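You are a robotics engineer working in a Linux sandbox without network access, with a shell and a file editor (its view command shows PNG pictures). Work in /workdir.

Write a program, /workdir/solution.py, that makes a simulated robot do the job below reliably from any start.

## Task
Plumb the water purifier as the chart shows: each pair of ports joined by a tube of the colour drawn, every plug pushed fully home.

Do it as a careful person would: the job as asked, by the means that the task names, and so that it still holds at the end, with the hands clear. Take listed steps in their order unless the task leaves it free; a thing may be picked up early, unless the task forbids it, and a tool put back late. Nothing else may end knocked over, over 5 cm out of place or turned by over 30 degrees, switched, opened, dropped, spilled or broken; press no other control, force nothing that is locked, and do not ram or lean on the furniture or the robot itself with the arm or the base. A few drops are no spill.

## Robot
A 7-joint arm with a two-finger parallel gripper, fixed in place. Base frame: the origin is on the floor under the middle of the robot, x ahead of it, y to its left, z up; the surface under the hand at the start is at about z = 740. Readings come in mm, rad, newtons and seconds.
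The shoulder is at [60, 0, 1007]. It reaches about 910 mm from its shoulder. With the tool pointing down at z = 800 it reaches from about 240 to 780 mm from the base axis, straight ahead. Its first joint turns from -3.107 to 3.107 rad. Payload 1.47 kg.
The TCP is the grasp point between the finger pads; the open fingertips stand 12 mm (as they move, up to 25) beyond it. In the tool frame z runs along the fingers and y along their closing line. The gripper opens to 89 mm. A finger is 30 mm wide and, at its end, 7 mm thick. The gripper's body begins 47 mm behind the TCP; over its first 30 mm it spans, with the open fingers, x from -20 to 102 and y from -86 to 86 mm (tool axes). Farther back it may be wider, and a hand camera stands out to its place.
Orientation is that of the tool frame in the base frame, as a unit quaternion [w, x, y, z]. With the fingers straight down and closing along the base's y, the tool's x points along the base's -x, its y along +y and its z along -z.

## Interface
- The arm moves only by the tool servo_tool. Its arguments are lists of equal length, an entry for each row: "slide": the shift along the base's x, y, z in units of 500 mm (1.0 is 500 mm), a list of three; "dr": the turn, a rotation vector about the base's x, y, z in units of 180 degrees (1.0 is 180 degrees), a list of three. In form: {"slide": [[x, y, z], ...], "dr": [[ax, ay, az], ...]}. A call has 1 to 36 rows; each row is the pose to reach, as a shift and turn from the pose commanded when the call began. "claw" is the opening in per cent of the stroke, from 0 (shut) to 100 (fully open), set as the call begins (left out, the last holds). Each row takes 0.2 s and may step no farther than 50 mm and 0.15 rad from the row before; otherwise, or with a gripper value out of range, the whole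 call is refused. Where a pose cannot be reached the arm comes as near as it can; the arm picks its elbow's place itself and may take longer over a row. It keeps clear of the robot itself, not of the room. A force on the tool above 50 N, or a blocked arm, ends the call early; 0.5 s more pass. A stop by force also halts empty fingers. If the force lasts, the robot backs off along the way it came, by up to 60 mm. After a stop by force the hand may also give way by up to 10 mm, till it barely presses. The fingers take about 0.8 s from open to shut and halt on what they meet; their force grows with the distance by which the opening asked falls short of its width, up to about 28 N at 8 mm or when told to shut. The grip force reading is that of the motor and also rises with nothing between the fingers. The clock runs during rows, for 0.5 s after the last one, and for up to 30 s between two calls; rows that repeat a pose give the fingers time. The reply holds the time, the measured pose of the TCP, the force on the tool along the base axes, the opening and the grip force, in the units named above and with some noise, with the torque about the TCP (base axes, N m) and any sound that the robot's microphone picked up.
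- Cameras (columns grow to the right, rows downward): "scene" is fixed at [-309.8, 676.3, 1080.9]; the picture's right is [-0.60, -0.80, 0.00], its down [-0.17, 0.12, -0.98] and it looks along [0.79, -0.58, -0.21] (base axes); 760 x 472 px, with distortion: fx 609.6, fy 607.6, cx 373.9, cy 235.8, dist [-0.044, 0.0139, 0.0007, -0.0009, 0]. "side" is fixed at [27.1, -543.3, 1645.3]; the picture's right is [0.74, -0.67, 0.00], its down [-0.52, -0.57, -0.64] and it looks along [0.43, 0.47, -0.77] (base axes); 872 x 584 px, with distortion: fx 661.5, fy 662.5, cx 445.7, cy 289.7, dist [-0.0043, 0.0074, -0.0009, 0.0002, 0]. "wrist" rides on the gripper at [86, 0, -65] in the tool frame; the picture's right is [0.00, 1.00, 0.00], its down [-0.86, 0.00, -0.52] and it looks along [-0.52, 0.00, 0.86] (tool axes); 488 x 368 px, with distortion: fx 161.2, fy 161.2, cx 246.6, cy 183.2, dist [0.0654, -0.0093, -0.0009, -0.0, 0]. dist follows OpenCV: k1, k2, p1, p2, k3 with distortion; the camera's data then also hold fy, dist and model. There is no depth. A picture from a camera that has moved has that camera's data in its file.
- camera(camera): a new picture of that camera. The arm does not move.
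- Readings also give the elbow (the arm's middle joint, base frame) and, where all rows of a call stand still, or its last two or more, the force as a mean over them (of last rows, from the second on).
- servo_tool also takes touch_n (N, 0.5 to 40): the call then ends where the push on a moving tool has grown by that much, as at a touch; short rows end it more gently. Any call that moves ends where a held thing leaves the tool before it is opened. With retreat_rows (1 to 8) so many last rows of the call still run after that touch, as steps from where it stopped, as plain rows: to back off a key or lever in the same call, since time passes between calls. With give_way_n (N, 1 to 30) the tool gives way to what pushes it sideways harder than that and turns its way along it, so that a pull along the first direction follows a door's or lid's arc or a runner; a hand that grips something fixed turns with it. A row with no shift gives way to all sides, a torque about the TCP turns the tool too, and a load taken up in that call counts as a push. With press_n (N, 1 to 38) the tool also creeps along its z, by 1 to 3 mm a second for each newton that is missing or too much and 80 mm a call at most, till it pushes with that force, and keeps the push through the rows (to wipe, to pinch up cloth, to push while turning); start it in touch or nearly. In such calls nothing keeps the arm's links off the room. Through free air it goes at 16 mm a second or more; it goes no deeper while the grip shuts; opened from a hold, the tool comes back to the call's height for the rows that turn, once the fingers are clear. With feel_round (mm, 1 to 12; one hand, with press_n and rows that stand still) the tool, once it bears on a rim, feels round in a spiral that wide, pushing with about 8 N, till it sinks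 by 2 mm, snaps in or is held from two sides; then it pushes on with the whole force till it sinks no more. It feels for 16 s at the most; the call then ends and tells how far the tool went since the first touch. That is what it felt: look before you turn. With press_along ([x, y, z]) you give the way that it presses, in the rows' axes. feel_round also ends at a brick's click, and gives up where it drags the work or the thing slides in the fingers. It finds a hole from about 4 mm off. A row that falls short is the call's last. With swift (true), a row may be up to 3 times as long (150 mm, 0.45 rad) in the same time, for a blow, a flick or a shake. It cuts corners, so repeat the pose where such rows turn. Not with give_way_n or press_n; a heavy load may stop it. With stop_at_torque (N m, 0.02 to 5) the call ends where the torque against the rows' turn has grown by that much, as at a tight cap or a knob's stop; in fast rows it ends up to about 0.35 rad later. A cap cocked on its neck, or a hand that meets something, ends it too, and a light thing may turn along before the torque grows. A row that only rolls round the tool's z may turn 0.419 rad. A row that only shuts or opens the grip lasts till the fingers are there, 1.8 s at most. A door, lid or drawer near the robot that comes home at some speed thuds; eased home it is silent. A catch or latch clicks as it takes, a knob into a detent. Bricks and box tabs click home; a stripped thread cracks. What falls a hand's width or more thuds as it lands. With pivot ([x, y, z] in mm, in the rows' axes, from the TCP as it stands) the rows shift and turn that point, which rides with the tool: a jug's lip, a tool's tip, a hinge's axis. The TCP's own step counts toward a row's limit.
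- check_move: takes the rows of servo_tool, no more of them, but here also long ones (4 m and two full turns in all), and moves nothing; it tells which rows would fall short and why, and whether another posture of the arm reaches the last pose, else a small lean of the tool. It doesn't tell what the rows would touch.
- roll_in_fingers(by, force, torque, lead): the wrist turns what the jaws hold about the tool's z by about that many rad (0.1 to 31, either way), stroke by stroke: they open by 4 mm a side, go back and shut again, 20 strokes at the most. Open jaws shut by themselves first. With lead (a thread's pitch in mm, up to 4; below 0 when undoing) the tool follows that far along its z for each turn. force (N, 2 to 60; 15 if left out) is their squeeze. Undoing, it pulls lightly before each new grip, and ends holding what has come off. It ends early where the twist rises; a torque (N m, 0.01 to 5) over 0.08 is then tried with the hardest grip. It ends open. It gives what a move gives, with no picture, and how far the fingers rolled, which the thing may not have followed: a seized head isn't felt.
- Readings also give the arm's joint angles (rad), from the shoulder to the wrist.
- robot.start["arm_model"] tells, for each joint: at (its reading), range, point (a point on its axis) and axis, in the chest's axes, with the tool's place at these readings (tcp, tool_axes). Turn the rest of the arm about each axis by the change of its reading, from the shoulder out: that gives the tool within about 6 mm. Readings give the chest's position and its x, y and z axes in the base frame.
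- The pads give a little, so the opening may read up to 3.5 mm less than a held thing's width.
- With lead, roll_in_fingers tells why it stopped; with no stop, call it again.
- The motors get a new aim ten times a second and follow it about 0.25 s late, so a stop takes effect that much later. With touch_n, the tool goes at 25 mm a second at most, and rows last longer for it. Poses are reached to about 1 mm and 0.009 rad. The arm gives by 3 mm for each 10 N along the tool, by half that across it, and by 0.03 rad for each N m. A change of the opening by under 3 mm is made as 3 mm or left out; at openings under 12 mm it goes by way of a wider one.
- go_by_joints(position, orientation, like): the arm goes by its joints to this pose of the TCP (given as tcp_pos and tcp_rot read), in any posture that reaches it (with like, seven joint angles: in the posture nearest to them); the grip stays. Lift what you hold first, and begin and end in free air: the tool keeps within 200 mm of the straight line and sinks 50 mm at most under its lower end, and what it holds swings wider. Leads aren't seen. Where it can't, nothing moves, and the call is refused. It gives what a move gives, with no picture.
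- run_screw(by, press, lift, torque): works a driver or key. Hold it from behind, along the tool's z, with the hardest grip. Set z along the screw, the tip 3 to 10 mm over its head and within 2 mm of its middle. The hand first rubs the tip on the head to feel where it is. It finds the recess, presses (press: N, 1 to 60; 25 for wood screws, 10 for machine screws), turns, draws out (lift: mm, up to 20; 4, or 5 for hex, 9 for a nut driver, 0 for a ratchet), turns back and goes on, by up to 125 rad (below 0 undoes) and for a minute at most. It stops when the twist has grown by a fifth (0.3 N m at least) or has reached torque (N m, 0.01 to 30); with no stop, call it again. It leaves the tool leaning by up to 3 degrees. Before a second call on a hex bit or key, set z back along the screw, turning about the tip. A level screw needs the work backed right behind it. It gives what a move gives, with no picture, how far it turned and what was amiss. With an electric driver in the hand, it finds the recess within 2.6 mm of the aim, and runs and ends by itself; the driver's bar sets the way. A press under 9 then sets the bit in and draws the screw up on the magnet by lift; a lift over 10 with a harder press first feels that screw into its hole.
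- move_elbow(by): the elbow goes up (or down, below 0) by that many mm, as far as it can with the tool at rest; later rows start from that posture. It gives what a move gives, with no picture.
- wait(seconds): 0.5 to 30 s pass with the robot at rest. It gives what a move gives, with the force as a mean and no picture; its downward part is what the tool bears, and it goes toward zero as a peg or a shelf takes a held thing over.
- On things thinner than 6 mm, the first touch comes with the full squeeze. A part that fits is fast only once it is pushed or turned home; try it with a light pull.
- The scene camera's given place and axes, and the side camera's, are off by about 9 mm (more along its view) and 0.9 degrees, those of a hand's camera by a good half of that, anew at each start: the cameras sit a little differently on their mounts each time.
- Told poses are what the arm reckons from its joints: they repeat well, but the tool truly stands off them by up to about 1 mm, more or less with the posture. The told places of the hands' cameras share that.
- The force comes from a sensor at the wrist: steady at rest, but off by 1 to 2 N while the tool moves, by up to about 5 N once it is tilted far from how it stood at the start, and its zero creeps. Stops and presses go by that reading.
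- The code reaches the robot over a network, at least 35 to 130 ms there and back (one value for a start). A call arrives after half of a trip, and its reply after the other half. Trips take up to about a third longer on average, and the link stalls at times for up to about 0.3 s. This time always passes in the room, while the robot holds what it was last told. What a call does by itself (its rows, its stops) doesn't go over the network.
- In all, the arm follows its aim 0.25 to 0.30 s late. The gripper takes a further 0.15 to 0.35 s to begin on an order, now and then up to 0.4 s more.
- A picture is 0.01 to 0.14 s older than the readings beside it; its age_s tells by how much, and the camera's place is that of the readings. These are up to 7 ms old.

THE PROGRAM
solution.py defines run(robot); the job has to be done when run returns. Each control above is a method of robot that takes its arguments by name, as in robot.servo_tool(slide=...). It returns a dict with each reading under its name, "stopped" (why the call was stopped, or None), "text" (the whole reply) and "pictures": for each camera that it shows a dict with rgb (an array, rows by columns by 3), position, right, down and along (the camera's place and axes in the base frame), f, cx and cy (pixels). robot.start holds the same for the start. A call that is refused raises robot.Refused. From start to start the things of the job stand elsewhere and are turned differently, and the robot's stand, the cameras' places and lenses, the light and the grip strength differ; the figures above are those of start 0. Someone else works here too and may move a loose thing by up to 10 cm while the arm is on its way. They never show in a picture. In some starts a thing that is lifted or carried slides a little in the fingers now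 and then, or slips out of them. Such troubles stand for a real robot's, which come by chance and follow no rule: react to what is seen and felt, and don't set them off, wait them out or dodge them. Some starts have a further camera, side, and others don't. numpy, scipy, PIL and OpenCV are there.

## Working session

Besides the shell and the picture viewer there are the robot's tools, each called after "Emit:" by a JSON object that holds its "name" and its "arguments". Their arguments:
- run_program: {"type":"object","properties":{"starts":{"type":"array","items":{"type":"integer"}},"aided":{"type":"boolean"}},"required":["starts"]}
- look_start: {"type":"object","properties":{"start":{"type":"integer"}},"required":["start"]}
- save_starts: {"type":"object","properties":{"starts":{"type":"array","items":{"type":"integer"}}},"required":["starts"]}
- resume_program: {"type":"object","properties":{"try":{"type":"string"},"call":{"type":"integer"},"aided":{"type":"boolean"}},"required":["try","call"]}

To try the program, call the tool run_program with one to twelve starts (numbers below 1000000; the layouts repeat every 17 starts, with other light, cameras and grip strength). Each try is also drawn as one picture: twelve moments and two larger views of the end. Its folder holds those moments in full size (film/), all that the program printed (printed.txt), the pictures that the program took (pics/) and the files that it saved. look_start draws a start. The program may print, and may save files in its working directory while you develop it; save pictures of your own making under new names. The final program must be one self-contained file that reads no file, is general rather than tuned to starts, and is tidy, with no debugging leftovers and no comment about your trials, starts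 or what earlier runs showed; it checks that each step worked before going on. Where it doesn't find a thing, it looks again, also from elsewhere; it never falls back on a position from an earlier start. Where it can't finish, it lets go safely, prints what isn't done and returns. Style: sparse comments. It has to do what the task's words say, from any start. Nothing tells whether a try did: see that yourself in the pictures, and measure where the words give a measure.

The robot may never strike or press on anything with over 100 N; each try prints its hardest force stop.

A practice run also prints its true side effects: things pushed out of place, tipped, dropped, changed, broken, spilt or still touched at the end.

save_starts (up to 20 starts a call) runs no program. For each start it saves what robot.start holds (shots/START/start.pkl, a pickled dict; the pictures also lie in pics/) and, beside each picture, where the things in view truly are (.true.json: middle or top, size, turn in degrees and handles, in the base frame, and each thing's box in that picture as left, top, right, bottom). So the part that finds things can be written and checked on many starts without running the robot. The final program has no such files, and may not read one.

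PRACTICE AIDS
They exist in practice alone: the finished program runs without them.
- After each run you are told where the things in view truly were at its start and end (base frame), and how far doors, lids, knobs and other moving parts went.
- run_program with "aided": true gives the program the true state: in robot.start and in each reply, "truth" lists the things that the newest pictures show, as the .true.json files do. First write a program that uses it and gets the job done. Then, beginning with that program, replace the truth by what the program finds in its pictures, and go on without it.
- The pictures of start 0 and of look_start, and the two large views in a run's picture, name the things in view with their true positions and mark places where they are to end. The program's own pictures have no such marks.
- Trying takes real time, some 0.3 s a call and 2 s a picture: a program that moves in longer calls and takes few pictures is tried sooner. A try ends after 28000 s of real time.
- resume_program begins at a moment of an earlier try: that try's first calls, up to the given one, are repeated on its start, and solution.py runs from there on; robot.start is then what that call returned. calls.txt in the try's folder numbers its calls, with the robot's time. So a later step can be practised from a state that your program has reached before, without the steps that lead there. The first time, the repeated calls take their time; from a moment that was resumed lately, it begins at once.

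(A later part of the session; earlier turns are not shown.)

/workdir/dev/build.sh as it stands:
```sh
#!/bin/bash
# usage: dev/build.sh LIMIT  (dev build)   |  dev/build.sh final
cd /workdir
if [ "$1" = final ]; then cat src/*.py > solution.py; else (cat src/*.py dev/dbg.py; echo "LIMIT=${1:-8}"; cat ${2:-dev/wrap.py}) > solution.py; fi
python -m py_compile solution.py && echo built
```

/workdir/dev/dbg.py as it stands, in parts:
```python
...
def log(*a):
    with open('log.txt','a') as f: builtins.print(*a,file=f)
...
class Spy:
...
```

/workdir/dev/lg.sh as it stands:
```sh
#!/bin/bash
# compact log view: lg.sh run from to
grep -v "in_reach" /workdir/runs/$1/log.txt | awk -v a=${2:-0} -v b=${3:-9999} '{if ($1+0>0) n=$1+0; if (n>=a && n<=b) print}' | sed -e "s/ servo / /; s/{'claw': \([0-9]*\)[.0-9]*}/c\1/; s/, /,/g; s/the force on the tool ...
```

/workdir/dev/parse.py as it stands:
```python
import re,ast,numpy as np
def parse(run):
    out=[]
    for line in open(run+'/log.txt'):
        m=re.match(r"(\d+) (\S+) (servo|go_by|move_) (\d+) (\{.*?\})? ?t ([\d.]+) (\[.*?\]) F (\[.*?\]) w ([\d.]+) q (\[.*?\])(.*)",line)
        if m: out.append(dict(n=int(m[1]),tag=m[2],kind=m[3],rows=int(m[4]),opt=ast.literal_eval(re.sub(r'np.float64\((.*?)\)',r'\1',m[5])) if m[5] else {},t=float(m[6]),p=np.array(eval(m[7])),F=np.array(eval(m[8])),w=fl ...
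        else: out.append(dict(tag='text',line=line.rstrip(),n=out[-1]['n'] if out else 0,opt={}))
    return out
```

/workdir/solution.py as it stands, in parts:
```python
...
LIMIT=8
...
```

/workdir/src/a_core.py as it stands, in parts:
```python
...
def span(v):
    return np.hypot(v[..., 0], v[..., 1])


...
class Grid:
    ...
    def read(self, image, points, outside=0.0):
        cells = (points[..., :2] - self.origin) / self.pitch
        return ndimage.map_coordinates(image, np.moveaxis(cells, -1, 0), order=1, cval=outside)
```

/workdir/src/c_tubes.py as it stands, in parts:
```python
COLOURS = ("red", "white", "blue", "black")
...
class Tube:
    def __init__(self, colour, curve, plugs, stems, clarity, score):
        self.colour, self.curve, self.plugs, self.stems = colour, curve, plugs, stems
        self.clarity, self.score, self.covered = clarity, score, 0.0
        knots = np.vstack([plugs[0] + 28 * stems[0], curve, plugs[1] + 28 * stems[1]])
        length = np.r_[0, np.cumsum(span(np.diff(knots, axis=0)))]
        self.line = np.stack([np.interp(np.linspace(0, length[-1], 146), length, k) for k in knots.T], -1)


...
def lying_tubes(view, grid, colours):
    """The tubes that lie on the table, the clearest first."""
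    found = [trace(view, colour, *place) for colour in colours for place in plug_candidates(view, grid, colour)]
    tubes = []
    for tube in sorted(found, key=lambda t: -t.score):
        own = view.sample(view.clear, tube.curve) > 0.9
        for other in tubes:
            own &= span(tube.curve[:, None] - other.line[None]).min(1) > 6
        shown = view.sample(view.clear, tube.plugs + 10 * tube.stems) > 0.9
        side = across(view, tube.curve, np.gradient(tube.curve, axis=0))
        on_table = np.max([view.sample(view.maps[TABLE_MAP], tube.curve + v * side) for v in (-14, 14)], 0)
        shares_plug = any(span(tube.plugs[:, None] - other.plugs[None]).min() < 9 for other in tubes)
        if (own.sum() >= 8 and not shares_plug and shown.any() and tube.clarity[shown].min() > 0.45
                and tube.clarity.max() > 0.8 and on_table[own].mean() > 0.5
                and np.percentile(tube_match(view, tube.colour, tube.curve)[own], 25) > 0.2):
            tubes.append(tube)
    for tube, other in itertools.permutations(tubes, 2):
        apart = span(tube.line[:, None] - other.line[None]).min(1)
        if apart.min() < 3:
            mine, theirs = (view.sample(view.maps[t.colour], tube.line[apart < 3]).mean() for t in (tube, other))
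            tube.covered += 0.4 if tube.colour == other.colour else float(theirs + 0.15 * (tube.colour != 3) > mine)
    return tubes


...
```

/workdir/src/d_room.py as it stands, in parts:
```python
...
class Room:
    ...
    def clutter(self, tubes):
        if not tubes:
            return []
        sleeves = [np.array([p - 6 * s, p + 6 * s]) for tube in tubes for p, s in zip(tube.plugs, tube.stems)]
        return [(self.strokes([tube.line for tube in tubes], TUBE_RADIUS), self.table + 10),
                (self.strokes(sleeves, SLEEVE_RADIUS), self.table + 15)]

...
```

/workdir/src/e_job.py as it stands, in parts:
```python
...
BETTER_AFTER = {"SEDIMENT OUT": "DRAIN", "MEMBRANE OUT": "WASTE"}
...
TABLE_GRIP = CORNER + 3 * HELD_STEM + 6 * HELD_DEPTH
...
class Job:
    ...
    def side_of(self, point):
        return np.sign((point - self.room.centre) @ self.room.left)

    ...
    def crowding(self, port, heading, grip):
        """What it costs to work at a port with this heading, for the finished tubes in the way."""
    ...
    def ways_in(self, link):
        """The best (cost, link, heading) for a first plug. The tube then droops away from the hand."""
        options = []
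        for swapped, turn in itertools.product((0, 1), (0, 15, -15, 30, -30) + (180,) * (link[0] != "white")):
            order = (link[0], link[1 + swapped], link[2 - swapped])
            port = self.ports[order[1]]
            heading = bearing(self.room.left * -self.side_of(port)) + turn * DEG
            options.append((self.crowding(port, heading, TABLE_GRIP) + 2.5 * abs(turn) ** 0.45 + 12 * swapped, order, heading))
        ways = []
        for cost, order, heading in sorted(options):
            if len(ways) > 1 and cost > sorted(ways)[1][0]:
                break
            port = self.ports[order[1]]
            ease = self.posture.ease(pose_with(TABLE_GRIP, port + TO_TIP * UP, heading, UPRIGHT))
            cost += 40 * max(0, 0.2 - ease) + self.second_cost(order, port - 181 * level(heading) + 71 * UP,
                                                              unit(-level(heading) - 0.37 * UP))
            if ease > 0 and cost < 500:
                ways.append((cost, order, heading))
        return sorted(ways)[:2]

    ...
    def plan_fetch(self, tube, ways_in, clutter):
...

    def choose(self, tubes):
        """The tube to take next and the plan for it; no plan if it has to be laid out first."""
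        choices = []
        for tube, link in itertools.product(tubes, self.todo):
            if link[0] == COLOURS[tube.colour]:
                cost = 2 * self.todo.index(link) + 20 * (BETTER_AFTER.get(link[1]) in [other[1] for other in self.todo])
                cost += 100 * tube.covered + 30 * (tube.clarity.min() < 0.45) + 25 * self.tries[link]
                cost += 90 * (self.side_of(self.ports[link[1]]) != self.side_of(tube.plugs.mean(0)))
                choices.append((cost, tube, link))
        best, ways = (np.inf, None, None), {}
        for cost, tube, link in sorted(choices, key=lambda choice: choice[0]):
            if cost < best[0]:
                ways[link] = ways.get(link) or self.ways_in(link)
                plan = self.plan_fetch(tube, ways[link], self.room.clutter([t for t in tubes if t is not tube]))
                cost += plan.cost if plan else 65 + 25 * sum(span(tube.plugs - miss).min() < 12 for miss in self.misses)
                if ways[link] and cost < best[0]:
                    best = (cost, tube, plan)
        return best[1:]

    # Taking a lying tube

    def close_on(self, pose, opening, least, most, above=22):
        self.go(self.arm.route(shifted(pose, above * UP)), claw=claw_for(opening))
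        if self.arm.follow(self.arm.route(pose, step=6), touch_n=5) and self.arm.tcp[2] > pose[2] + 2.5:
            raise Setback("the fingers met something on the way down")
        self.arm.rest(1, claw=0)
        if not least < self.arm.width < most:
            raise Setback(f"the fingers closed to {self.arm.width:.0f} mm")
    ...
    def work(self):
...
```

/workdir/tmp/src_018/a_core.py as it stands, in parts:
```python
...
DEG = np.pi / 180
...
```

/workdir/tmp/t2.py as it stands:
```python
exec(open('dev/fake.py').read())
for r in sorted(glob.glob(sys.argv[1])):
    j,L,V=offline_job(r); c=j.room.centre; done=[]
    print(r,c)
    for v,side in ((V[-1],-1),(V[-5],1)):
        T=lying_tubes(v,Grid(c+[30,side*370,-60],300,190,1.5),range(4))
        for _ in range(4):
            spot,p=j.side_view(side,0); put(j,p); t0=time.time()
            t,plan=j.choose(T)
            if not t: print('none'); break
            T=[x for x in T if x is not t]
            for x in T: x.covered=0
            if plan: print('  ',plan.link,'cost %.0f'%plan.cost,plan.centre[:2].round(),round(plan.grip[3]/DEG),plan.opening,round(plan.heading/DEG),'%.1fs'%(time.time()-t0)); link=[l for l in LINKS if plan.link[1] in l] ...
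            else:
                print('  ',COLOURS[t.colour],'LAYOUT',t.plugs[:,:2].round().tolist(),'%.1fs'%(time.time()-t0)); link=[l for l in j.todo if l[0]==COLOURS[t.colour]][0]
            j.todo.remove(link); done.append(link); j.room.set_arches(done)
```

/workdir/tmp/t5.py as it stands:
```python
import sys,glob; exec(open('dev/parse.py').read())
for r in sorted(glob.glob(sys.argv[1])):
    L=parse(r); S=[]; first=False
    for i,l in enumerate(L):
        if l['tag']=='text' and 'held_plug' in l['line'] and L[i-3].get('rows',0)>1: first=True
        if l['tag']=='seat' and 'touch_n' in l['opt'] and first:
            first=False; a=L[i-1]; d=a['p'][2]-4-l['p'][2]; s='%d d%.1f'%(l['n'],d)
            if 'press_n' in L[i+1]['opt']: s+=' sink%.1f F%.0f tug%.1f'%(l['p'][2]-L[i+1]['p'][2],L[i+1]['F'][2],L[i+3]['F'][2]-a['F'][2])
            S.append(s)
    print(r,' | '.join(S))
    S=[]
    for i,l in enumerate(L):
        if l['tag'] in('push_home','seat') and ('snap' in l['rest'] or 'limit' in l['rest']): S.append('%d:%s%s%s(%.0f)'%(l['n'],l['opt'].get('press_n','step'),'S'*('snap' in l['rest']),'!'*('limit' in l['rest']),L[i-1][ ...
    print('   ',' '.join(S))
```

```bash
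cd /workdir; python - <<'E'
p='src/c_tubes.py'; s=open(p).read()
s=s.replace("self.clarity, self.score, self.covered = clarity, score, 0.0","self.clarity, self.score = clarity, score\n        self.covered = self.covering = 0.0")
s=s.replace('''            tube.covered += 0.4 if tube.colour == other.colour else float(theirs + 0.15 * (tube.colour != 3) > mine)
''','''            below = 0.4 if tube.colour == other.colour else float(theirs + 0.15 * (tube.colour != 3) > mine)
            tube.covered += below
            other.covering += below
''')
open(p,'w').write(s)
p='src/e_job.py'; s=open(p).read()
i=s.index('    def choose'); k=s.index('    # Taking a lying')
s=s[:i]+'''    def choose(self, tubes):
        """The tube to take next and the plan for it; no plan if it has to be laid elsewhere first."""
        choices, ways = [], {}
        for tube, link in itertools.product(tubes, self.todo):
            if link[0] == COLOURS[tube.colour]:
                cost = 2 * self.todo.index(link) + 100 * tube.covered + 30 * (tube.clarity.min() < 0.45)
                cost += 90 * (self.side_of(self.ports[link[1]]) != self.side_of(tube.plugs.mean(0)))
                early = any(BETTER_AFTER.get(link[1]) in other for other in self.todo)
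                missed = sum(span(tube.line - miss).min() < 12 for miss in self.misses)
                choices.append((cost + 70 * early + 25 * self.tries[link], tube, link))
                choices.append((cost + (45 if early and tube.covering else 65 + 70 * early) + 25 * missed, tube, None))
        best = (np.inf, None, None)
        for cost, tube, link in sorted(choices, key=lambda choice: choice[0]):
            if cost < best[0] and not link:
                best = (cost, tube, None)
            elif cost < best[0]:
                ways[link] = ways.get(link) or self.ways_in(link)
                plan = self.plan_fetch(tube, ways[link], self.room.clutter([t for t in tubes if t is not tube]))
                if plan and cost + plan.cost < best[0]:
                    best = (cost + plan.cost, tube, plan)
        return best[1:]

'''+s[k:]
s=s.replace('''            options.append((self.crowding(port, heading, TABLE_GRIP) + 2.5 * abs(turn) ** 0.45 + 12 * swapped, order, heading))''',
'''            options.append((self.crowding(port, heading, TABLE_GRIP) + min(0.35 * abs(turn), 30) + 12 * swapped, order, heading))''')
s=s.replace("(0, 15, -15, 30, -30) + (180,)","(0, 15, -15, 30, -30, 45, -45) + (180,)")
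open(p,'w').write(s)
E
cat > dev/wrap.py <<'E'

def run(robot):
    import traceback
    global print
    robot = Spy(robot)
    def print(*a):
        log('PRINT', *a); builtins.print(*a)
    t0 = time.process_time()
    try:
        job = Job(robot)
        pickle.dump((job.ports, job.arm.mount), open('ports.pkl', 'wb'))
        def logged(name, tell):
            f = getattr(job, name)
            def g(*a):
                log(tell(*a), 'cpu', round(time.process_time() - t0)); return f(*a)
            setattr(job, name, g)
        logged('first_plug', lambda p: f'PLUMB {p.link} cost {p.cost:.0f} at {np.round(p.centre)} grip {p.grip[3]/DEG:.0f} heading {p.heading/DEG:.0f}')
        logged('second_plug', lambda l: f'SECOND {l}')
        logged('push_again', lambda n: f'AGAIN {n}')
        logged('steer', lambda n, b: f'STEER {n} {b/DEG:.0f}')
        logged('lay_out', lambda t, o: f'LAYOUT {COLOURS[t.colour]} {np.round(t.plugs[:, :2]).tolist()}')
        logged('choose', lambda T: 'CHOOSE ' + ' '.join(f'{COLOURS[t.colour]}({t.covered:.1f})' for t in T))
        steps = job.steps
        job.steps = lambda: [] if len(job.home) >= 2 * LIMIT or robot.last['t'] > 1500 else steps()
        job.work()
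    except Exception:
        print(traceback.format_exc())
    log('END cpu', round(time.process_time() - t0), 't', robot.last['t'])
E
sed -i 's/for x in T: x.covered=0/for x in T: x.covered=x.covering=0/' tmp/t2.py
python tmp/t2.py 'runs/016_start[13][82]'; python tmp/t2.py 'runs/016_start29';  dev/build.sh 8
```

```text
runs/016_start18 [376.65 110.65 806.76]
   ('black', 'DRAIN', 'RESTRICTOR OUT') cost 22 [ 560. -244.] -17 31 71 0.9s
   ('black', 'WASTE', 'RESTRICTOR IN') cost 27 [ 316. -305.] -173 30 86 1.2s
   ('blue', 'MEMBRANE OUT', 'TASTE IN') cost 0 [ 640. -211.] 34 30 86 1.0s
   white LAYOUT [[297.0, -149.0], [531.0, -154.0]] 0.5s
   ('white', 'CARBON OUT', 'PUMP IN') cost 0 [493. 476.] -1 30 -94 0.9s
   ('white', 'MEMBRANE IN', 'PUMP OUT') cost 4 [528. 358.] -23 27 -94 1.0s
   ('red', 'SEDIMENT IN', 'SUPPLY') cost 12 [573. 451.] 33 30 -94 0.6s
   ('blue', 'TASTE OUT', 'FAUCET') cost 0 [612. 513.] -13 30 -94 0.3s
runs/016_start32 [471.34  32.85 807.43]
   ('black', 'DRAIN', 'RESTRICTOR OUT') cost 0 [ 679. -346.] 13 30 88 0.4s
   ('black', 'WASTE', 'RESTRICTOR IN') cost 7 [ 590. -393.] -19 30 88 0.9s
   ('blue', 'MEMBRANE OUT', 'TASTE IN') cost 0 [ 754. -307.] -10 30 88 0.7s
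   ('white', 'SEDIMENT OUT', 'CARBON IN') cost 14 [ 584. -230.] 18 31 88 0.4s
   ('red', 'SEDIMENT IN', 'SUPPLY') cost 0 [641. 309.] -5 30 -92 0.3s
   ('white', 'CARBON OUT', 'PUMP IN') cost 0 [713. 356.] -8 30 -92 0.2s
   ('white', 'MEMBRANE IN', 'PUMP OUT') cost 0 [571. 341.] -2 30 -92 0.3s
   ('blue', 'TASTE OUT', 'FAUCET') cost 0 [645. 460.] -6 30 -92 0.4s
runs/016_start29 [583.38  90.13 806.65]
   white LAYOUT [[561.0, -249.0], [523.0, -479.0]] 0.0s
   ('black', 'DRAIN', 'RESTRICTOR OUT') cost 0 [ 722. -221.] 11 30 274 1.2s
   ('black', 'WASTE', 'RESTRICTOR IN') cost 26 [ 417. -322.] -169 27 79 0.7s
   ('blue', 'MEMBRANE OUT', 'TASTE IN') cost 4 [ 651. -196.] 72 27 94 0.4s
   ('white', 'CARBON OUT', 'PUMP IN') cost 1 [691. 429.] 7 30 -86 0.9s
   ('white', 'MEMBRANE IN', 'PUMP OUT') cost 0 [622. 442.] 7 30 -86 1.2s
   ('blue', 'TASTE OUT', 'FAUCET') cost 5 [641. 520.] -8 27 -86 1.5s
   ('red', 'SEDIMENT IN', 'SUPPLY') cost 37 [416. 347.] 190 27 -86 0.3s
built
```

Emit:
{"name": "run_program", "arguments": {"starts": [35,46,37,43], "aided": true}}

```text
start 35: the program ran to its end; ended at 874 s after 519 calls; force stops 1, the hardest at 50 N; side effects: none; picture: runs/019_start35/film.png
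truly, at the start (base frame, mm): red tube middle [472.0, 391.0, 748.0]; red tube plug middle [358.0, 342.0, 752.0], turned -65.0 degrees; red tube plug middle [579.0, 454.0, 747.0], turned -58.0 degrees; white tube middle [415.0, -153.0, 745.0]; white tube plug middle [290.0, -151.0, 747.0], turned -91.0 degrees; white tube plug middle [539.0, -155.0, 747.0], turned -91.0 degrees; white tube middle [413.0, 379.0, 745.0]; white tube plug middle [290.0, 394.0, 747.0], turned -95.0 degrees; white tube plug middle [535.0, 355.0, 747.0], turned -103.0 degrees; white tube middle [375.0, 477.0, 745.0]; white tube plug middle [251.0, 479.0, 747.0], turned -91.0 degrees; white tube plug middle [500.0, 475.0, 747.0], turned -91.0 degrees; blue tube middle [539.0, -270.0, 752.0]; blue tube plug middle [429.0, -327.0, 747.0], turned 177.0 degrees; blue tube plug middle [647.0, -208.0, 747.0], turned 49.0 degrees; blue tube middle [497.0, 537.0, 745.0]
truly, at the end (base frame, mm): red tube middle [276.0, 273.0, 879.0]; red tube plug middle [273.0, 308.0, 812.0], turned 137.0 degrees; red tube plug middle [280.0, 239.0, 812.0], turned -118.0 degrees; white tube middle [296.0, -15.0, 878.0]; white tube plug middle [332.0, -10.0, 812.0], turned 173.0 degrees; white tube plug middle [261.0, -4.0, 812.0], turned 1.0 degrees; white tube middle [430.0, 262.0, 879.0]; white tube plug middle [442.0, 295.0, 812.0], turned 152.0 degrees; white tube plug middle [420.0, 228.0, 812.0], turned -153.0 degrees; white tube middle [363.0, 276.0, 865.0]; white tube plug middle [338.0, 303.0, 812.0], turned -148.0 degrees; white tube plug middle [350.0, 233.0, 812.0], turned 172.0 degrees; blue tube middle [435.0, -24.0, 878.0]; blue tube plug middle [471.0, -20.0, 812.0], turned 123.0 degrees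; blue tube plug middle [401.0, -15.0, 812.0], turned 41.0 degrees; blue tube middle [499.0, 257.0, 879.0]
retrying: the free plug was not seen clearly
retrying: the tube's free end had swung out of reach
retrying: the tube's free end had swung out of reach

start 46: the program ran to its end; ended at 119 s after 83 calls; force stops 0; side effects: none; picture: runs/019_start46/film.png
truly, at the start (base frame, mm): red tube middle [535.0, 345.0, 745.0]; red tube plug middle [411.0, 346.0, 747.0], turned -90.0 degrees; red tube plug middle [660.0, 345.0, 747.0], turned -90.0 degrees; white tube middle [555.0, -323.0, 748.0]; white tube plug middle [565.0, -199.0, 747.0], turned -97.0 degrees; white tube plug middle [537.0, -446.0, 747.0], turned 163.0 degrees; white tube middle [578.0, 415.0, 745.0]; white tube plug middle [454.0, 401.0, 747.0], turned -83.0 degrees; white tube plug middle [702.0, 429.0, 747.0], turned -84.0 degrees; white tube middle [508.0, 426.0, 745.0]; white tube plug middle [384.0, 411.0, 747.0], turned -83.0 degrees; white tube plug middle [631.0, 441.0, 747.0], turned -83.0 degrees; blue tube middle [636.0, -313.0, 751.0]; blue tube plug middle [619.0, -436.0, 747.0], turned -9.0 degrees; blue tube plug middle [653.0, -190.0, 747.0], turned -7.0 degrees; blue tube middle [531.0, 554.0, 745.0]
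truly, at the end (base frame, mm): red tube middle [535.0, 345.0, 745.0]; red tube plug middle [411.0, 346.0, 747.0], turned -90.0 degrees; red tube plug middle [660.0, 345.0, 747.0], turned -90.0 degrees; white tube middle [491.0, -288.0, 751.0]; white tube plug middle [573.0, -195.0, 747.0], turned -50.0 degrees; white tube plug middle [403.0, -376.0, 747.0], turned -39.0 degrees; white tube middle [578.0, 415.0, 745.0]; white tube plug middle [454.0, 401.0, 747.0], turned -83.0 degrees; white tube plug middle [702.0, 429.0, 747.0], turned -84.0 degrees; white tube middle [508.0, 426.0, 745.0]; white tube plug middle [384.0, 411.0, 747.0], turned -83.0 degrees; white tube plug middle [631.0, 441.0, 747.0], turned -83.0 degrees; blue tube middle [499.0, -444.0, 745.0]; blue tube plug middle [384.0, -492.0, 747.0], turned -67.0 degrees; blue tube plug middle [613.0, -395.0, 747.0], turned -67.0 degrees; blue tube middle [531.0, 554.0, 745.0]
retrying: no way to a pose
retrying: no way to a pose
retrying: no way to a pose
retrying: no way to a pose
retrying: no way to a pose
retrying: no way to a pose
retrying: no way to a pose
retrying: no way to a pose
retrying: no way to a pose
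retrying: no way to a pose
retrying: no way to a pose
retrying: no way to a pose
retrying: no way to a pose
retrying: no way to a pose
retrying: no way to a pose
retrying: no way to a pose
retrying: no way to a pose
retrying: no way to a pose
retrying: no way to a pose
retrying: no way to a pose
not done: the black tube from DRAIN to RESTRICTOR OUT
not done: the black tube from WASTE to RESTRICTOR IN
not done: the white tube from SEDIMENT OUT to CARBON IN
not done: the blue tube from MEMBRANE OUT to TASTE IN
not done: the red tube from SEDIMENT IN to SUPPLY
not done: the white tube from CARBON OUT to PUMP IN
not done: the white tube from MEMBRANE IN to PUMP OUT
not done: the blue tube from TASTE OUT to FAUCET

start 37: the program ran to its end; ended at 728 s after 486 calls; force stops 4, the hardest at 50 N; side effects: none; picture: runs/019_start37/film.png
truly, at the start (base frame, mm): red tube middle [481.0, 220.0, 745.0]; red tube plug middle [357.0, 228.0, 747.0], turned -94.0 degrees; red tube plug middle [605.0, 211.0, 747.0], turned -94.0 degrees; white tube middle [544.0, -325.0, 745.0]; white tube plug middle [420.0, -336.0, 747.0], turned -85.0 degrees; white tube plug middle [668.0, -314.0, 747.0], turned -85.0 degrees; white tube middle [562.0, 229.0, 745.0]; white tube plug middle [438.0, 242.0, 747.0], turned -96.0 degrees; white tube plug middle [686.0, 216.0, 747.0], turned -96.0 degrees; white tube middle [485.0, 365.0, 747.0]; white tube plug middle [370.0, 319.0, 747.0], turned -68.0 degrees; white tube plug middle [598.0, 419.0, 747.0], turned -58.0 degrees; blue tube middle [618.0, -358.0, 745.0]; blue tube plug middle [494.0, -358.0, 747.0], turned -90.0 degrees; blue tube plug middle [743.0, -358.0, 747.0], turned -90.0 degrees;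 blue tube middle [592.0, 397.0, 745.0]
truly, at the end (base frame, mm): red tube middle [412.0, 107.0, 879.0]; red tube plug middle [419.0, 72.0, 812.0], turned 3.0 degrees; red tube plug middle [404.0, 140.0, 812.0], turned 16.0 degrees; white tube middle [462.0, -178.0, 878.0]; white tube plug middle [498.0, -169.0, 812.0], turned 173.0 degrees; white tube plug middle [427.0, -171.0, 812.0], turned 3.0 degrees; white tube middle [480.0, 109.0, 879.0]; white tube plug middle [469.0, 143.0, 812.0], turned -153.0 degrees; white tube plug middle [489.0, 75.0, 812.0], turned -175.0 degrees; white tube middle [567.0, 113.0, 879.0]; white tube plug middle [559.0, 77.0, 812.0], turned -42.0 degrees; white tube plug middle [574.0, 146.0, 812.0], turned 11.0 degrees; blue tube middle [602.0, -173.0, 878.0]; blue tube plug middle [638.0, -164.0, 812.0], turned -179.0 degrees; blue tube plug middle [567.0, -166.0, 812.0], turned 4.0 degrees; blue tube middle [634.0, 115.0, 879.0]

start 43: the program ran to its end; ended at 68 s after 64 calls; force stops 0; side effects: none; picture: runs/019_start43/film.png
truly, at the start (base frame, mm): red tube middle [653.0, 230.0, 745.0]; red tube plug middle [536.0, 190.0, 747.0], turned -72.0 degrees; red tube plug middle [768.0, 278.0, 747.0], turned -67.0 degrees; white tube middle [585.0, -316.0, 745.0]; white tube plug middle [460.0, -316.0, 747.0], turned -90.0 degrees; white tube plug middle [709.0, -317.0, 747.0], turned -90.0 degrees; white tube middle [604.0, 295.0, 749.0]; white tube plug middle [482.0, 271.0, 747.0], turned 101.0 degrees; white tube plug middle [725.0, 326.0, 747.0], turned 102.0 degrees; white tube middle [658.0, 253.0, 748.0]; white tube plug middle [595.0, 361.0, 747.0], turned -153.0 degrees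; white tube plug middle [717.0, 143.0, 749.0], turned -156.0 degrees; blue tube middle [613.0, -371.0, 745.0]; blue tube plug middle [488.0, -376.0, 747.0], turned -87.0 degrees; blue tube plug middle [737.0, -365.0, 747.0], turned -87.0 degrees; blue tube middle [600.0, 377.0, 745.0]
truly, at the end (base frame, mm): red tube middle [653.0, 230.0, 745.0]; red tube plug middle [536.0, 190.0, 747.0], turned -72.0 degrees; red tube plug middle [768.0, 278.0, 747.0], turned -67.0 degrees; white tube middle [585.0, -316.0, 745.0]; white tube plug middle [460.0, -316.0, 747.0], turned -90.0 degrees; white tube plug middle [709.0, -317.0, 747.0], turned -90.0 degrees; white tube middle [604.0, 295.0, 749.0]; white tube plug middle [482.0, 271.0, 747.0], turned 101.0 degrees; white tube plug middle [725.0, 326.0, 747.0], turned 102.0 degrees; white tube middle [658.0, 253.0, 748.0]; white tube plug middle [595.0, 361.0, 747.0], turned -153.0 degrees; white tube plug middle [717.0, 143.0, 749.0], turned -156.0 degrees; blue tube middle [613.0, -371.0, 745.0]; blue tube plug middle [488.0, -376.0, 747.0], turned -87.0 degrees; blue tube plug middle [737.0, -365.0, 747.0], turned -87.0 degrees; blue tube middle [600.0, 377.0, 745.0]
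retrying: no way to a pose
retrying: no way to a pose
retrying: no way to a pose
retrying: no way to a pose
retrying: no way to a pose
retrying: no way to a pose
retrying: no way to a pose
retrying: no way to a pose
retrying: no way to a pose
retrying: no way to a pose
retrying: no way to a pose
retrying: no way to a pose
retrying: no way to a pose
retrying: no way to a pose
retrying: no way to a pose
retrying: no way to a pose
retrying: no way to a pose
retrying: no way to a pose
retrying: no way to a pose
retrying: no way to a pose
retrying: no way to a pose
retrying: no way to a pose
not done: the black tube from DRAIN to RESTRICTOR OUT
not done: the black tube from WASTE to RESTRICTOR IN
not done: the white tube from SEDIMENT OUT to CARBON IN
not done: the blue tube from MEMBRANE OUT to TASTE IN
not done: the red tube from SEDIMENT IN to SUPPLY
not done: the white tube from CARBON OUT to PUMP IN
not done: the white tube from MEMBRANE IN to PUMP OUT
not done: the blue tube from TASTE OUT to FAUCET
```

```bash
cd /workdir; W=170 dev/lg.sh 019_start43 10 24; echo; W=170 dev/lg.sh 019_start46 12 48
```

```text
10 survey 4  t 12.6 [551.9,338.3,947.4] F [0.2,-0.6,-0.1] w 0.0 q [1.11,0.66,-0.67,1.3,0.21,1.41,2.06]
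11 survey pic
12 survey 7  t 15.4 [560.5,-92.9,883.9] F [0.9,-1.5,-0.2] w 0.0 q [1.04,0.39,-1.07,2.17,-0.49,0.72,1.78]
13 survey pic
14 survey 7  t 17.4 [490.9,-189.7,924.2] F [0.1,0.1,0.2] w 0.0 q [1.13,-0.62,-1.44,2.23,-0.7,0.94,0.07]
15 survey pic
16 survey 7  t 19.5 [547.6,-244.4,898.6] F [0.2,-0.9,-0.1] w 0.0 q [1.75,-0.75,-1.8,1.85,-1.12,1.36,-1.1]
17 survey pic
18 survey 4  t 22.0 [565.7,-412.5,948.0] F [-0.4,0.6,0.4] w 0.0 q [2.04,-1.15,-1.89,0.67,-0.88,1.8,-2.0]
19 survey pic
20 rise 1  t 26.6 [564.9,-412.7,970.7] F [-0.9,0.4,0.6] w 0.0 q [2.18,-1.16,-1.93,0.42,-0.89,1.91,-2.07]
PRINT retrying: no way to a pose
21 recover 1 c36 t 28.0 [565.4,-412.6,971.3] F [-0.7,0.7,0.8] w 32.1 q [2.18,-1.16,-1.93,0.42,-0.89,1.91,-2.07]
22 recover 1  t 28.8 [565.4,-396.7,990.9] F [-0.4,0.2,0.7] w 32.1 q [2.1,-1.11,-1.88,0.58,-0.87,1.89,-1.99]
PRINT retrying: no way to a pose
23 recover 1 c36 t 29.6 [565.3,-396.8,991.3] F [-0.5,0.2,0.4] w 32.1 q [2.1,-1.11,-1.88,0.57,-0.87,1.89,-1.99]
24 recover 1  t 30.6 [565.9,-381.4,1011.4] F [-0.9,0.5,0.2] w 32.1 q [2.09,-1.07,-1.85,0.61,-0.85,1.91,-1.96]
PRINT retrying: no way to a pose

12 survey 7  t 15.9 [584.4,26.8,883.4] F [0.3,0.1,0.3] w 0.0 q [1.23,0.62,-1.08,1.97,-0.16,0.9,1.73]
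13 survey pic
14 survey 7  t 18.0 [514.1,-69.8,923.9] F [-0.2,0.2,0.1] w 0.0 q [1.32,-0.6,-1.36,2.28,-0.75,0.94,0.39]
15 survey pic
16 survey 7  t 20.2 [571.0,-124.5,897.3] F [0.0,0.0,0.2] w 0.0 q [1.97,-0.77,-1.78,1.85,-1.09,1.44,-0.88]
17 survey pic
18 survey 4  t 21.7 [588.8,-292.7,946.0] F [-0.3,0.5,-0.4] w 0.0 q [1.84,-1.07,-1.73,1.23,-0.84,1.62,-1.66]
19 survey pic
20 go 14 c100 t 29.2 [620.8,-193.2,973.2] F [-0.3,-0.1,-0.1] w 88.8 q [2.08,-0.51,-2.13,1.62,-0.71,1.21,1.41]
21 go 2 c100 t 30.3 [623.7,-185.8,973.5] F [-0.4,-0.2,-0.2] w 88.8 q [2.17,-0.54,-2.18,1.56,-0.71,1.29,1.63]
22 repose go_by 0  t 33.8 [624.2,-185.3,974.2] F [-0.2,-0.3,-0.2] w 88.8 q [-0.23,0.36,-0.0,1.59,-0.26,1.13,1.37]
23 view_side pic
CHOOSE white(0.0) blue(0.0) black(2.0) black(2.0) cpu 8
LAYOUT white [[564.0,-205.0],[538.0,-437.0]] cpu 8
24 go 13 c56 t 43.4 [569.5,-192.5,972.1] F [-0.2,0.1,0.2] w 49.6 q [-0.6,0.26,0.27,1.71,-0.06,1.18,-1.59]
25 go 5 c56 t 45.1 [564.6,-192.8,815.6] F [-0.4,0.2,-0.2] w 49.6 q [-0.63,0.44,0.29,1.93,-0.18,0.79,-1.72]
26 lay_out pic
27 go 1 c33 t 46.6 [563.6,-193.0,788.1] F [-0.1,0.2,-0.3] w 29.7 q [-0.62,0.49,0.27,1.95,-0.2,0.72,-1.71]
28 close_on 4 {touch_n: 5} t 48.1 [563.9,-193.4,766.1] F [0.0,0.3,0.0] w 29.7 q [-0.61,0.54,0.26,1.95,-0.22,0.68,-1.7]
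29 close_on 1 c0 t 49.5 [563.9,-193.3,766.2] F [0.0,0.3,-0.2] w 13.7 q [-0.61,0.54,0.26,1.95,-0.22,0.68,-1.7]
30 go 20  t 54.2 [580.4,-191.9,767.6] F [0.1,-0.1,0.0] w 13.7 q [-0.52,0.57,0.18,1.88,-0.15,0.7,-1.04]
31 lay_out 1 c33 t 55.6 [579.7,-191.5,767.0] F [-0.2,0.3,-0.2] w 29.7 q [-0.52,0.57,0.18,1.89,-0.15,0.7,-1.04]
32 rise 5  t 57.2 [579.5,-191.6,972.0] F [-0.3,0.4,-0.3] w 29.7 q [-0.54,0.29,0.22,1.67,-0.06,1.2,-1.09]
33 go 12 c100 t 60.3 [623.9,-185.9,975.1] F [-0.2,0.2,-0.2] w 88.8 q [-0.22,0.35,-0.02,1.6,-0.25,1.13,1.36]
34 view_side pic
CHOOSE white(0.0) blue(0.0) black(2.0) black(2.0) cpu 14
LAYOUT blue [[654.0,-195.0],[621.0,-427.0]] cpu 14
35 go 13 c56 t 67.8 [653.3,-183.4,971.8] F [-0.3,0.6,-0.5] w 49.6 q [-0.56,0.56,0.37,1.3,-0.18,1.32,-1.44]
36 go 5 c56 t 69.5 [655.2,-183.4,815.7] F [-0.1,-0.1,0.3] w 49.6 q [-0.59,0.72,0.38,1.51,-0.3,0.97,-1.56]
37 lay_out pic
38 go 1 c33 t 71.0 [657.5,-183.7,788.3] F [-0.2,0.3,-0.1] w 29.7 q [-0.58,0.77,0.37,1.51,-0.32,0.92,-1.55]
39 close_on 4 {touch_n: 5} t 72.5 [657.3,-183.7,766.3] F [-0.1,0.0,0.0] w 29.7 q [-0.57,0.8,0.35,1.52,-0.33,0.88,-1.55]
40 close_on 1 c0 t 74.0 [657.2,-183.7,766.3] F [-0.1,0.0,-0.1] w 13.7 q [-0.57,0.8,0.35,1.52,-0.33,0.88,-1.55]
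41 go 23  t 79.4 [619.9,-391.4,766.6] F [0.0,0.0,-0.6] w 13.7 q [-0.68,0.99,0.12,1.12,-0.12,1.03,-0.95]
42 lay_out 1 c33 t 80.8 [619.9,-391.5,766.8] F [-0.1,-0.1,-0.3] w 30.5 q [-0.68,0.99,0.12,1.12,-0.12,1.03,-0.95]
43 rise 5  t 82.6 [619.7,-391.2,972.6] F [-0.1,0.2,0.0] w 30.5 q [-0.65,0.91,0.12,0.68,-0.09,1.56,-0.98]
PRINT retrying: no way to a pose
44 recover 1 c36 t 83.5 [619.7,-391.2,971.7] F [-0.1,0.2,-0.2] w 30.5 q [-0.65,0.91,0.12,0.68,-0.09,1.56,-0.98]
45 recover 1  t 84.5 [626.3,-388.1,977.0] F [0.0,0.0,-0.2] w 30.5 q [-0.62,1.07,0.11,0.37,-0.09,1.71,-0.98] out of reach,approached as far as the arm can: row 1 (row 1: t
PRINT retrying: no way to a pose
46 recover 1 c36 t 85.6 [625.9,-388.3,977.3] F [-0.1,0.1,-0.1] w 30.5 q [-0.63,1.0,0.1,0.5,-0.08,1.65,-0.98]
47 recover 1  t 86.4 [627.4,-386.8,979.8] F [0.0,0.2,-0.4] w 30.5 q [-0.61,1.08,0.09,0.34,-0.08,1.72,-0.98] out of reach,approached as far as the arm can: row 1 (row 1: t
PRINT retrying: no way to a pose
48 recover 1 c36 t 87.3 [627.2,-386.6,979.5] F [0.0,0.2,-0.2] w 30.5 q [-0.61,1.08,0.09,0.35,-0.08,1.72,-0.98]
```

View /workdir/runs/019_start35/film.png

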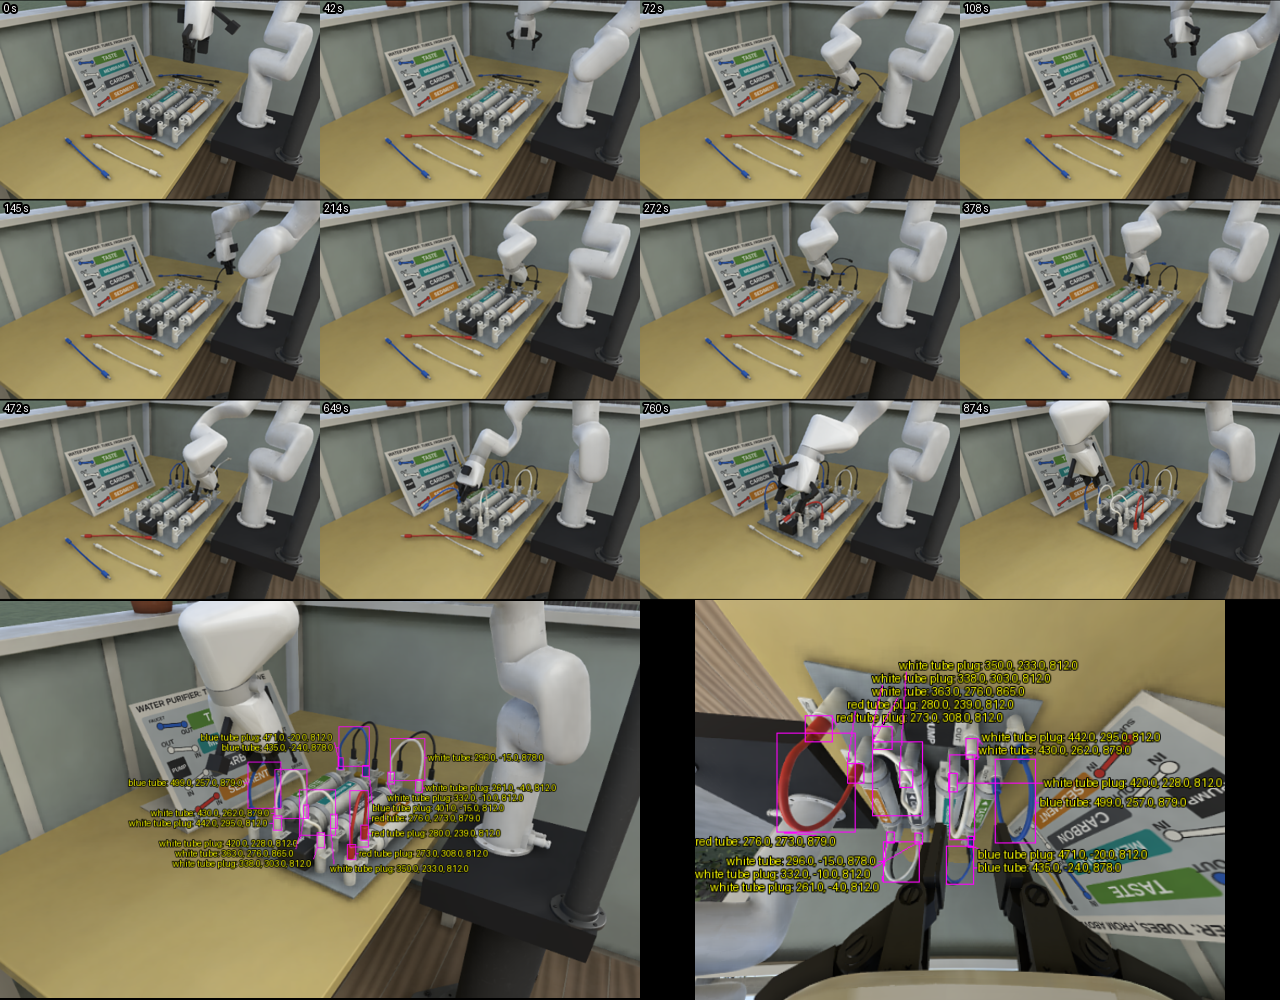

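```bash
cd /workdir; grep -n "PLUMB\|SECOND\|STEER\|LAYOUT\|CHOOSE\|PRINT\|standing_tube\|AGAIN" runs/019_start35/log.txt | cut -c1-150; python tmp/t5.py 'runs/019_start3*' | cut -c1-900
```

```text
31:CHOOSE blue(0.0) white(0.0) black(0.0) black(1.0) cpu 12
32:PLUMB ('black', 'DRAIN', 'RESTRICTOR OUT') cost 25 at [ 328. -245.  747.] grip -180 heading 71 cpu 12
59:SECOND ('black', 'DRAIN', 'RESTRICTOR OUT') cpu 13
63:    standing_tube [290.32, 91.67, 862.4] [0.16, 0.79, -0.59] 2.16
67:    standing_tube [183.29, 94.09, 854.87] [-0.12, 0.91, -0.4] 1.86
73:    standing_tube [126.77, 33.01, 894.8] [-0.73, 0.6, -0.34] 2.32
78:PRINT retrying: the free plug was not seen clearly
81:SECOND ('black', 'DRAIN', 'RESTRICTOR OUT') cpu 14
85:    standing_tube [290.79, 91.0, 863.08] [0.16, 0.8, -0.57] 2.14
89:    standing_tube [288.77, 107.53, 861.65] [0.33, 0.91, -0.27] 1.83
95:    standing_tube [299.53, 89.55, 898.89] [0.09, 0.94, -0.34] 2.04
98:    standing_tube [112.79, 7.55, 834.63] [-0.6, 0.23, -0.77] 2.19
99:STEER DRAIN 150 cpu 15
104:PRINT retrying: the tube's free end had swung out of reach
107:SECOND ('black', 'DRAIN', 'RESTRICTOR OUT') cpu 16
110:    standing_tube [143.25, -215.21, 881.08] [-0.6, -0.7, -0.39] 2.29
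114:    standing_tube [131.59, -209.62, 897.78] [-0.7, -0.69, -0.18] 2.0
120:    standing_tube [109.53, -168.37, 875.29] [-0.73, -0.48, -0.49] 2.48
121:STEER DRAIN -148 cpu 17
126:PRINT retrying: the tube's free end had swung out of reach
129:SECOND ('black', 'DRAIN', 'RESTRICTOR OUT') cpu 17
132:    standing_tube [163.17, -228.56, 882.43] [-0.5, -0.78, -0.37] 2.34
164:CHOOSE blue(0.0) white(0.0) black(1.0) cpu 21
165:LAYOUT blue [[435.0, -322.0], [639.0, -208.0]] cpu 22
176:CHOOSE blue(0.0) white(0.0) black(0.0) cpu 26
177:PLUMB ('black', 'WASTE', 'RESTRICTOR IN') cost 0 at [ 550. -280.  747.] grip 7 heading 86 cpu 26
202:SECOND ('black', 'WASTE', 'RESTRICTOR IN') cpu 27
206:    standing_tube [374.78, -240.39, 878.13] [-0.12, -0.93, -0.36] 3.05
238:CHOOSE blue(0.0) white(0.0) cpu 29
239:PLUMB ('blue', 'MEMBRANE OUT', 'TASTE IN') cost 0 at [ 649. -280.  747.] grip 21 heading 86 cpu 29
268:SECOND ('blue', 'MEMBRANE OUT', 'TASTE IN') cpu 30
272:    standing_tube [354.08, -191.66, 874.89] [-0.26, -0.9, -0.35] 3.32
306:CHOOSE white(0.0) cpu 31
307:LAYOUT white [[297.0, -149.0], [531.0, -151.0]] cpu 32
318:CHOOSE white(0.0) cpu 33
319:PLUMB ('white', 'SEDIMENT OUT', 'CARBON IN') cost 0 at [ 530. -212.  747.] grip 18 heading 86 cpu 33
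344:SECOND ('white', 'SEDIMENT OUT', 'CARBON IN') cpu 33
348:    standing_tube [251.22, -185.32, 876.11] [-0.05, -0.93, -0.37] 2.65
383:CHOOSE blue(0.0) white(0.0) white(1.0) red(0.0) cpu 36
384:PLUMB ('white', 'CARBON OUT', 'PUMP IN') cost 0 at [492. 477. 747.] grip -1 heading -94 cpu 37
410:SECOND ('white', 'CARBON OUT', 'PUMP IN') cpu 37
414:    standing_tube [362.15, 413.61, 886.61] [0.06, 0.94, -0.32] 2.72
443:CHOOSE blue(0.0) white(1.0) red(0.0) cpu 40
444:PLUMB ('blue', 'TASTE OUT', 'FAUCET') cost 1 at [611. 513. 747.] grip -13 heading -94 cpu 41
471:SECOND ('blue', 'TASTE OUT', 'FAUCET') cpu 41
475:    standing_tube [504.08, 407.39, 875.7] [0.06, 0.94, -0.34] 3.29
508:CHOOSE white(1.0) red(0.0) cpu 43
509:PLUMB ('red', 'SEDIMENT IN', 'SUPPLY') cost 11 at [572. 451. 747.] grip 33 heading -94 cpu 44
535:SECOND ('red', 'SEDIMENT IN', 'SUPPLY') cpu 44
540:    standing_tube [329.02, 413.62, 877.38] [0.28, 0.88, -0.38] 3.15
572:CHOOSE white(0.0) cpu 45
573:PLUMB ('white', 'MEMBRANE IN', 'PUMP OUT') cost 4 at [529. 362. 747.] grip -22 heading -94 cpu 46
598:SECOND ('white', 'MEMBRANE IN', 'PUMP OUT') cpu 46
602:    standing_tube [434.41, 411.8, 873.89] [0.09, 0.93, -0.36] 2.73
runs/019_start35 41 d3.6 sink8.3 F20 tug-3.6 | 118 d5.9 sink6.8 F18 tug-6.3 | 153 d3.4 sink9.2 F17 tug-6.0 | 177 d2.8 | 204 d0.3 | 233 d1.4 | 271 d4.3 sink9.3 F18 tug-5.2 | 297 d2.7 | 325 d5.4 sink8.7 F19 tug-2.9 | 351 d3.7 sink9.6 F18 tug-3.3 | 374 d7.0 sink6.6 F18 tug-1.3 | 401 d5.2 sink7.9 F19 tug-1.1 | 428 d4.5 sink8.1 F19 tug-4.4 | 454 d2.7 | 481 d4.9 sink9.5 F16 tug-3.5 | 506 d3.7 sink9.8 F14 tug-4.3
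    50:38S(28) 126:31S(21) 161:31S(23) 189:31S(22) 216:38S(28) 245:38S(30) 279:31S!(21) 309:38S(29) 334:38S(28) 359:31S(21) 384:38S(28) 413:stepS(38) 437:38S(27) 466:38S(30) 489:31S(21) 515:38S(22)
runs/019_start37 35 d4.4 sink7.0 F18 tug-2.8 | 62 d4.3 sink6.9 F18 tug-1.9 | 87 d5.2 sink8.1 F18 tug-1.9 | 113 d4.9 sink11.0 F14 tug0.2 | 130 d3.7 sink7.9 F19 tug-0.3 | 157 d3.8 sink7.7 F18 tug-0.3 | 182 d4.9 sink9.2 F18 tug-3.3 | 208 d4.2 sink7.7 F17 tug-2.2 | 232 d3.4 sink9.9 F18 tug-2.8 | 256 d3.1 | 329 d3.0 | 358 d4.1 sink7.1 F21 tug-4.8 | 383 d3.2 | 418 d2.5 | 444 d2.8 | 473 d6.1 sink7.3 F18 tug0.0
    44:38S!(28) 71:38S(29) 95:31S(21) 139:31S!(21) 166:31S(22) 190:31S(20) 217:38S(28) 239:22S(0) 313:38S(29) 341:38S!(28) 367:38S(30) 395:38S!(31) 429:31S(22) 457:38S(29) 482:31S(22)
```

```bash
cd /workdir; grep  "PLUMB\|STEER\|LAYOUT\|CHOOSE\|PRINT\|standing_tube\|AGAIN" runs/019_start37/log.txt | cut -c1-150; python tmp/t7.py 'runs/019_start3*' | cut -c1-200
```

```text
CHOOSE blue(0.0) white(0.0) black(0.0) black(0.0) cpu 8
PLUMB ('black', 'DRAIN', 'RESTRICTOR OUT') cost 0 at [ 595. -476.  747.] grip 6 heading 92 cpu 9
    standing_tube [429.75, -429.8, 874.12] [-0.01, -0.93, -0.36] 3.28
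CHOOSE blue(0.0) white(0.0) black(0.0) cpu 12
PLUMB ('black', 'WASTE', 'RESTRICTOR IN') cost 1 at [ 737. -424.  747.] grip 3 heading 92 cpu 13
    standing_tube [568.54, -396.41, 875.99] [0.0, -0.92, -0.38] 3.21
CHOOSE white(0.0) blue(0.0) cpu 15
PLUMB ('blue', 'MEMBRANE OUT', 'TASTE IN') cost 1 at [ 735. -360.  747.] grip -0 heading 92 cpu 16
    standing_tube [569.9, -350.77, 876.03] [0.0, -0.93, -0.36] 3.44
CHOOSE white(0.0) cpu 18
PLUMB ('white', 'SEDIMENT OUT', 'CARBON IN') cost 1 at [ 660. -316.  747.] grip 5 heading 92 cpu 19
    standing_tube [427.02, -356.01, 872.96] [-0.0, -0.93, -0.37] 2.58
CHOOSE blue(1.0) white(0.0) red(0.0) white(0.0) cpu 21
PLUMB ('white', 'CARBON OUT', 'PUMP IN') cost 8 at [679. 214. 747.] grip -26 heading -88 cpu 22
    standing_tube [474.92, 255.81, 875.87] [-0.07, 0.94, -0.35] 2.81
CHOOSE blue(1.0) white(0.0) red(0.0) cpu 25
PLUMB ('red', 'SEDIMENT IN', 'SUPPLY') cost 33 at [365. 226. 747.] grip 186 heading -88 cpu 26
    standing_tube [422.2, 253.55, 879.6] [0.01, 0.95, -0.31] 3.32
CHOOSE blue(1.0) white(0.0) cpu 28
PLUMB ('white', 'MEMBRANE IN', 'PUMP OUT') cost 15 at [380. 318. 747.] grip -137 heading -88 cpu 29
    standing_tube [553.42, 238.68, 828.28] [-0.05, 0.56, -0.83] 2.28
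    standing_tube [551.8, 253.21, 879.24] [-0.02, 0.91, -0.41] 1.86
    standing_tube [553.51, 246.62, 855.16] [-0.06, 0.76, -0.64] 2.76
CHOOSE blue(0.0) cpu 31
PLUMB ('blue', 'TASTE OUT', 'FAUCET') cost 0 at [710. 398. 747.] grip -0 heading -88 cpu 31
    standing_tube [620.87, 261.43, 874.79] [-0.04, 0.92, -0.38] 3.36
35 blue MEMBRANE OUT grip h21 | sight 202 h85: -96° r178 z957 t90 | find_ 222 h265: -105° r188 z880 t72 
35 white SEDIMENT OUT grip h18 | sight 269 h86: -99° r181 z957 t89 | find_ 285 h265: -93° r190 z873 t69 
35 white CARBON OUT grip h-1 | sight 323 h266: 91° r186 z940 t83 | find_ 340 h86: 86° r186 z880 t72 
35 red SEDIMENT IN grip h33 | sight 426 h265: 94° r177 z963 t92 | find_ 444 h86: 75° r181 z885 t73 
35 white MEMBRANE IN grip h-22 | sight 479 h265: 91° r180 z962 t90 | find_ 495 h86: 85° r186 z877 t70
37 blue MEMBRANE OUT grip h-0 | sight 128 h92: -97° r183 z872 t58 | find_ 145 h-88: -90° r186 z878 t71 
37 white SEDIMENT OUT grip h5 | sight 180 h92: -100° r179 z963 t91 | find_ 197 h-88: -90° r186 z876 t70 
37 white CARBON OUT grip h-26 | sight 230 h-88: 100° r180 z963 t92 | find_ 245 h92: 95° r190 z880 t72 
37 red SEDIMENT IN grip h186 | sight 327 h-88: 71° r179 z962 t92 | find_ 347 h92: 90° r189 z879 t72 
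37 white MEMBRANE IN grip h223 | sight 381 h-88: 75° r184 z877 t60 | find_ 402 h92: 93° r188 z877 t71 
```

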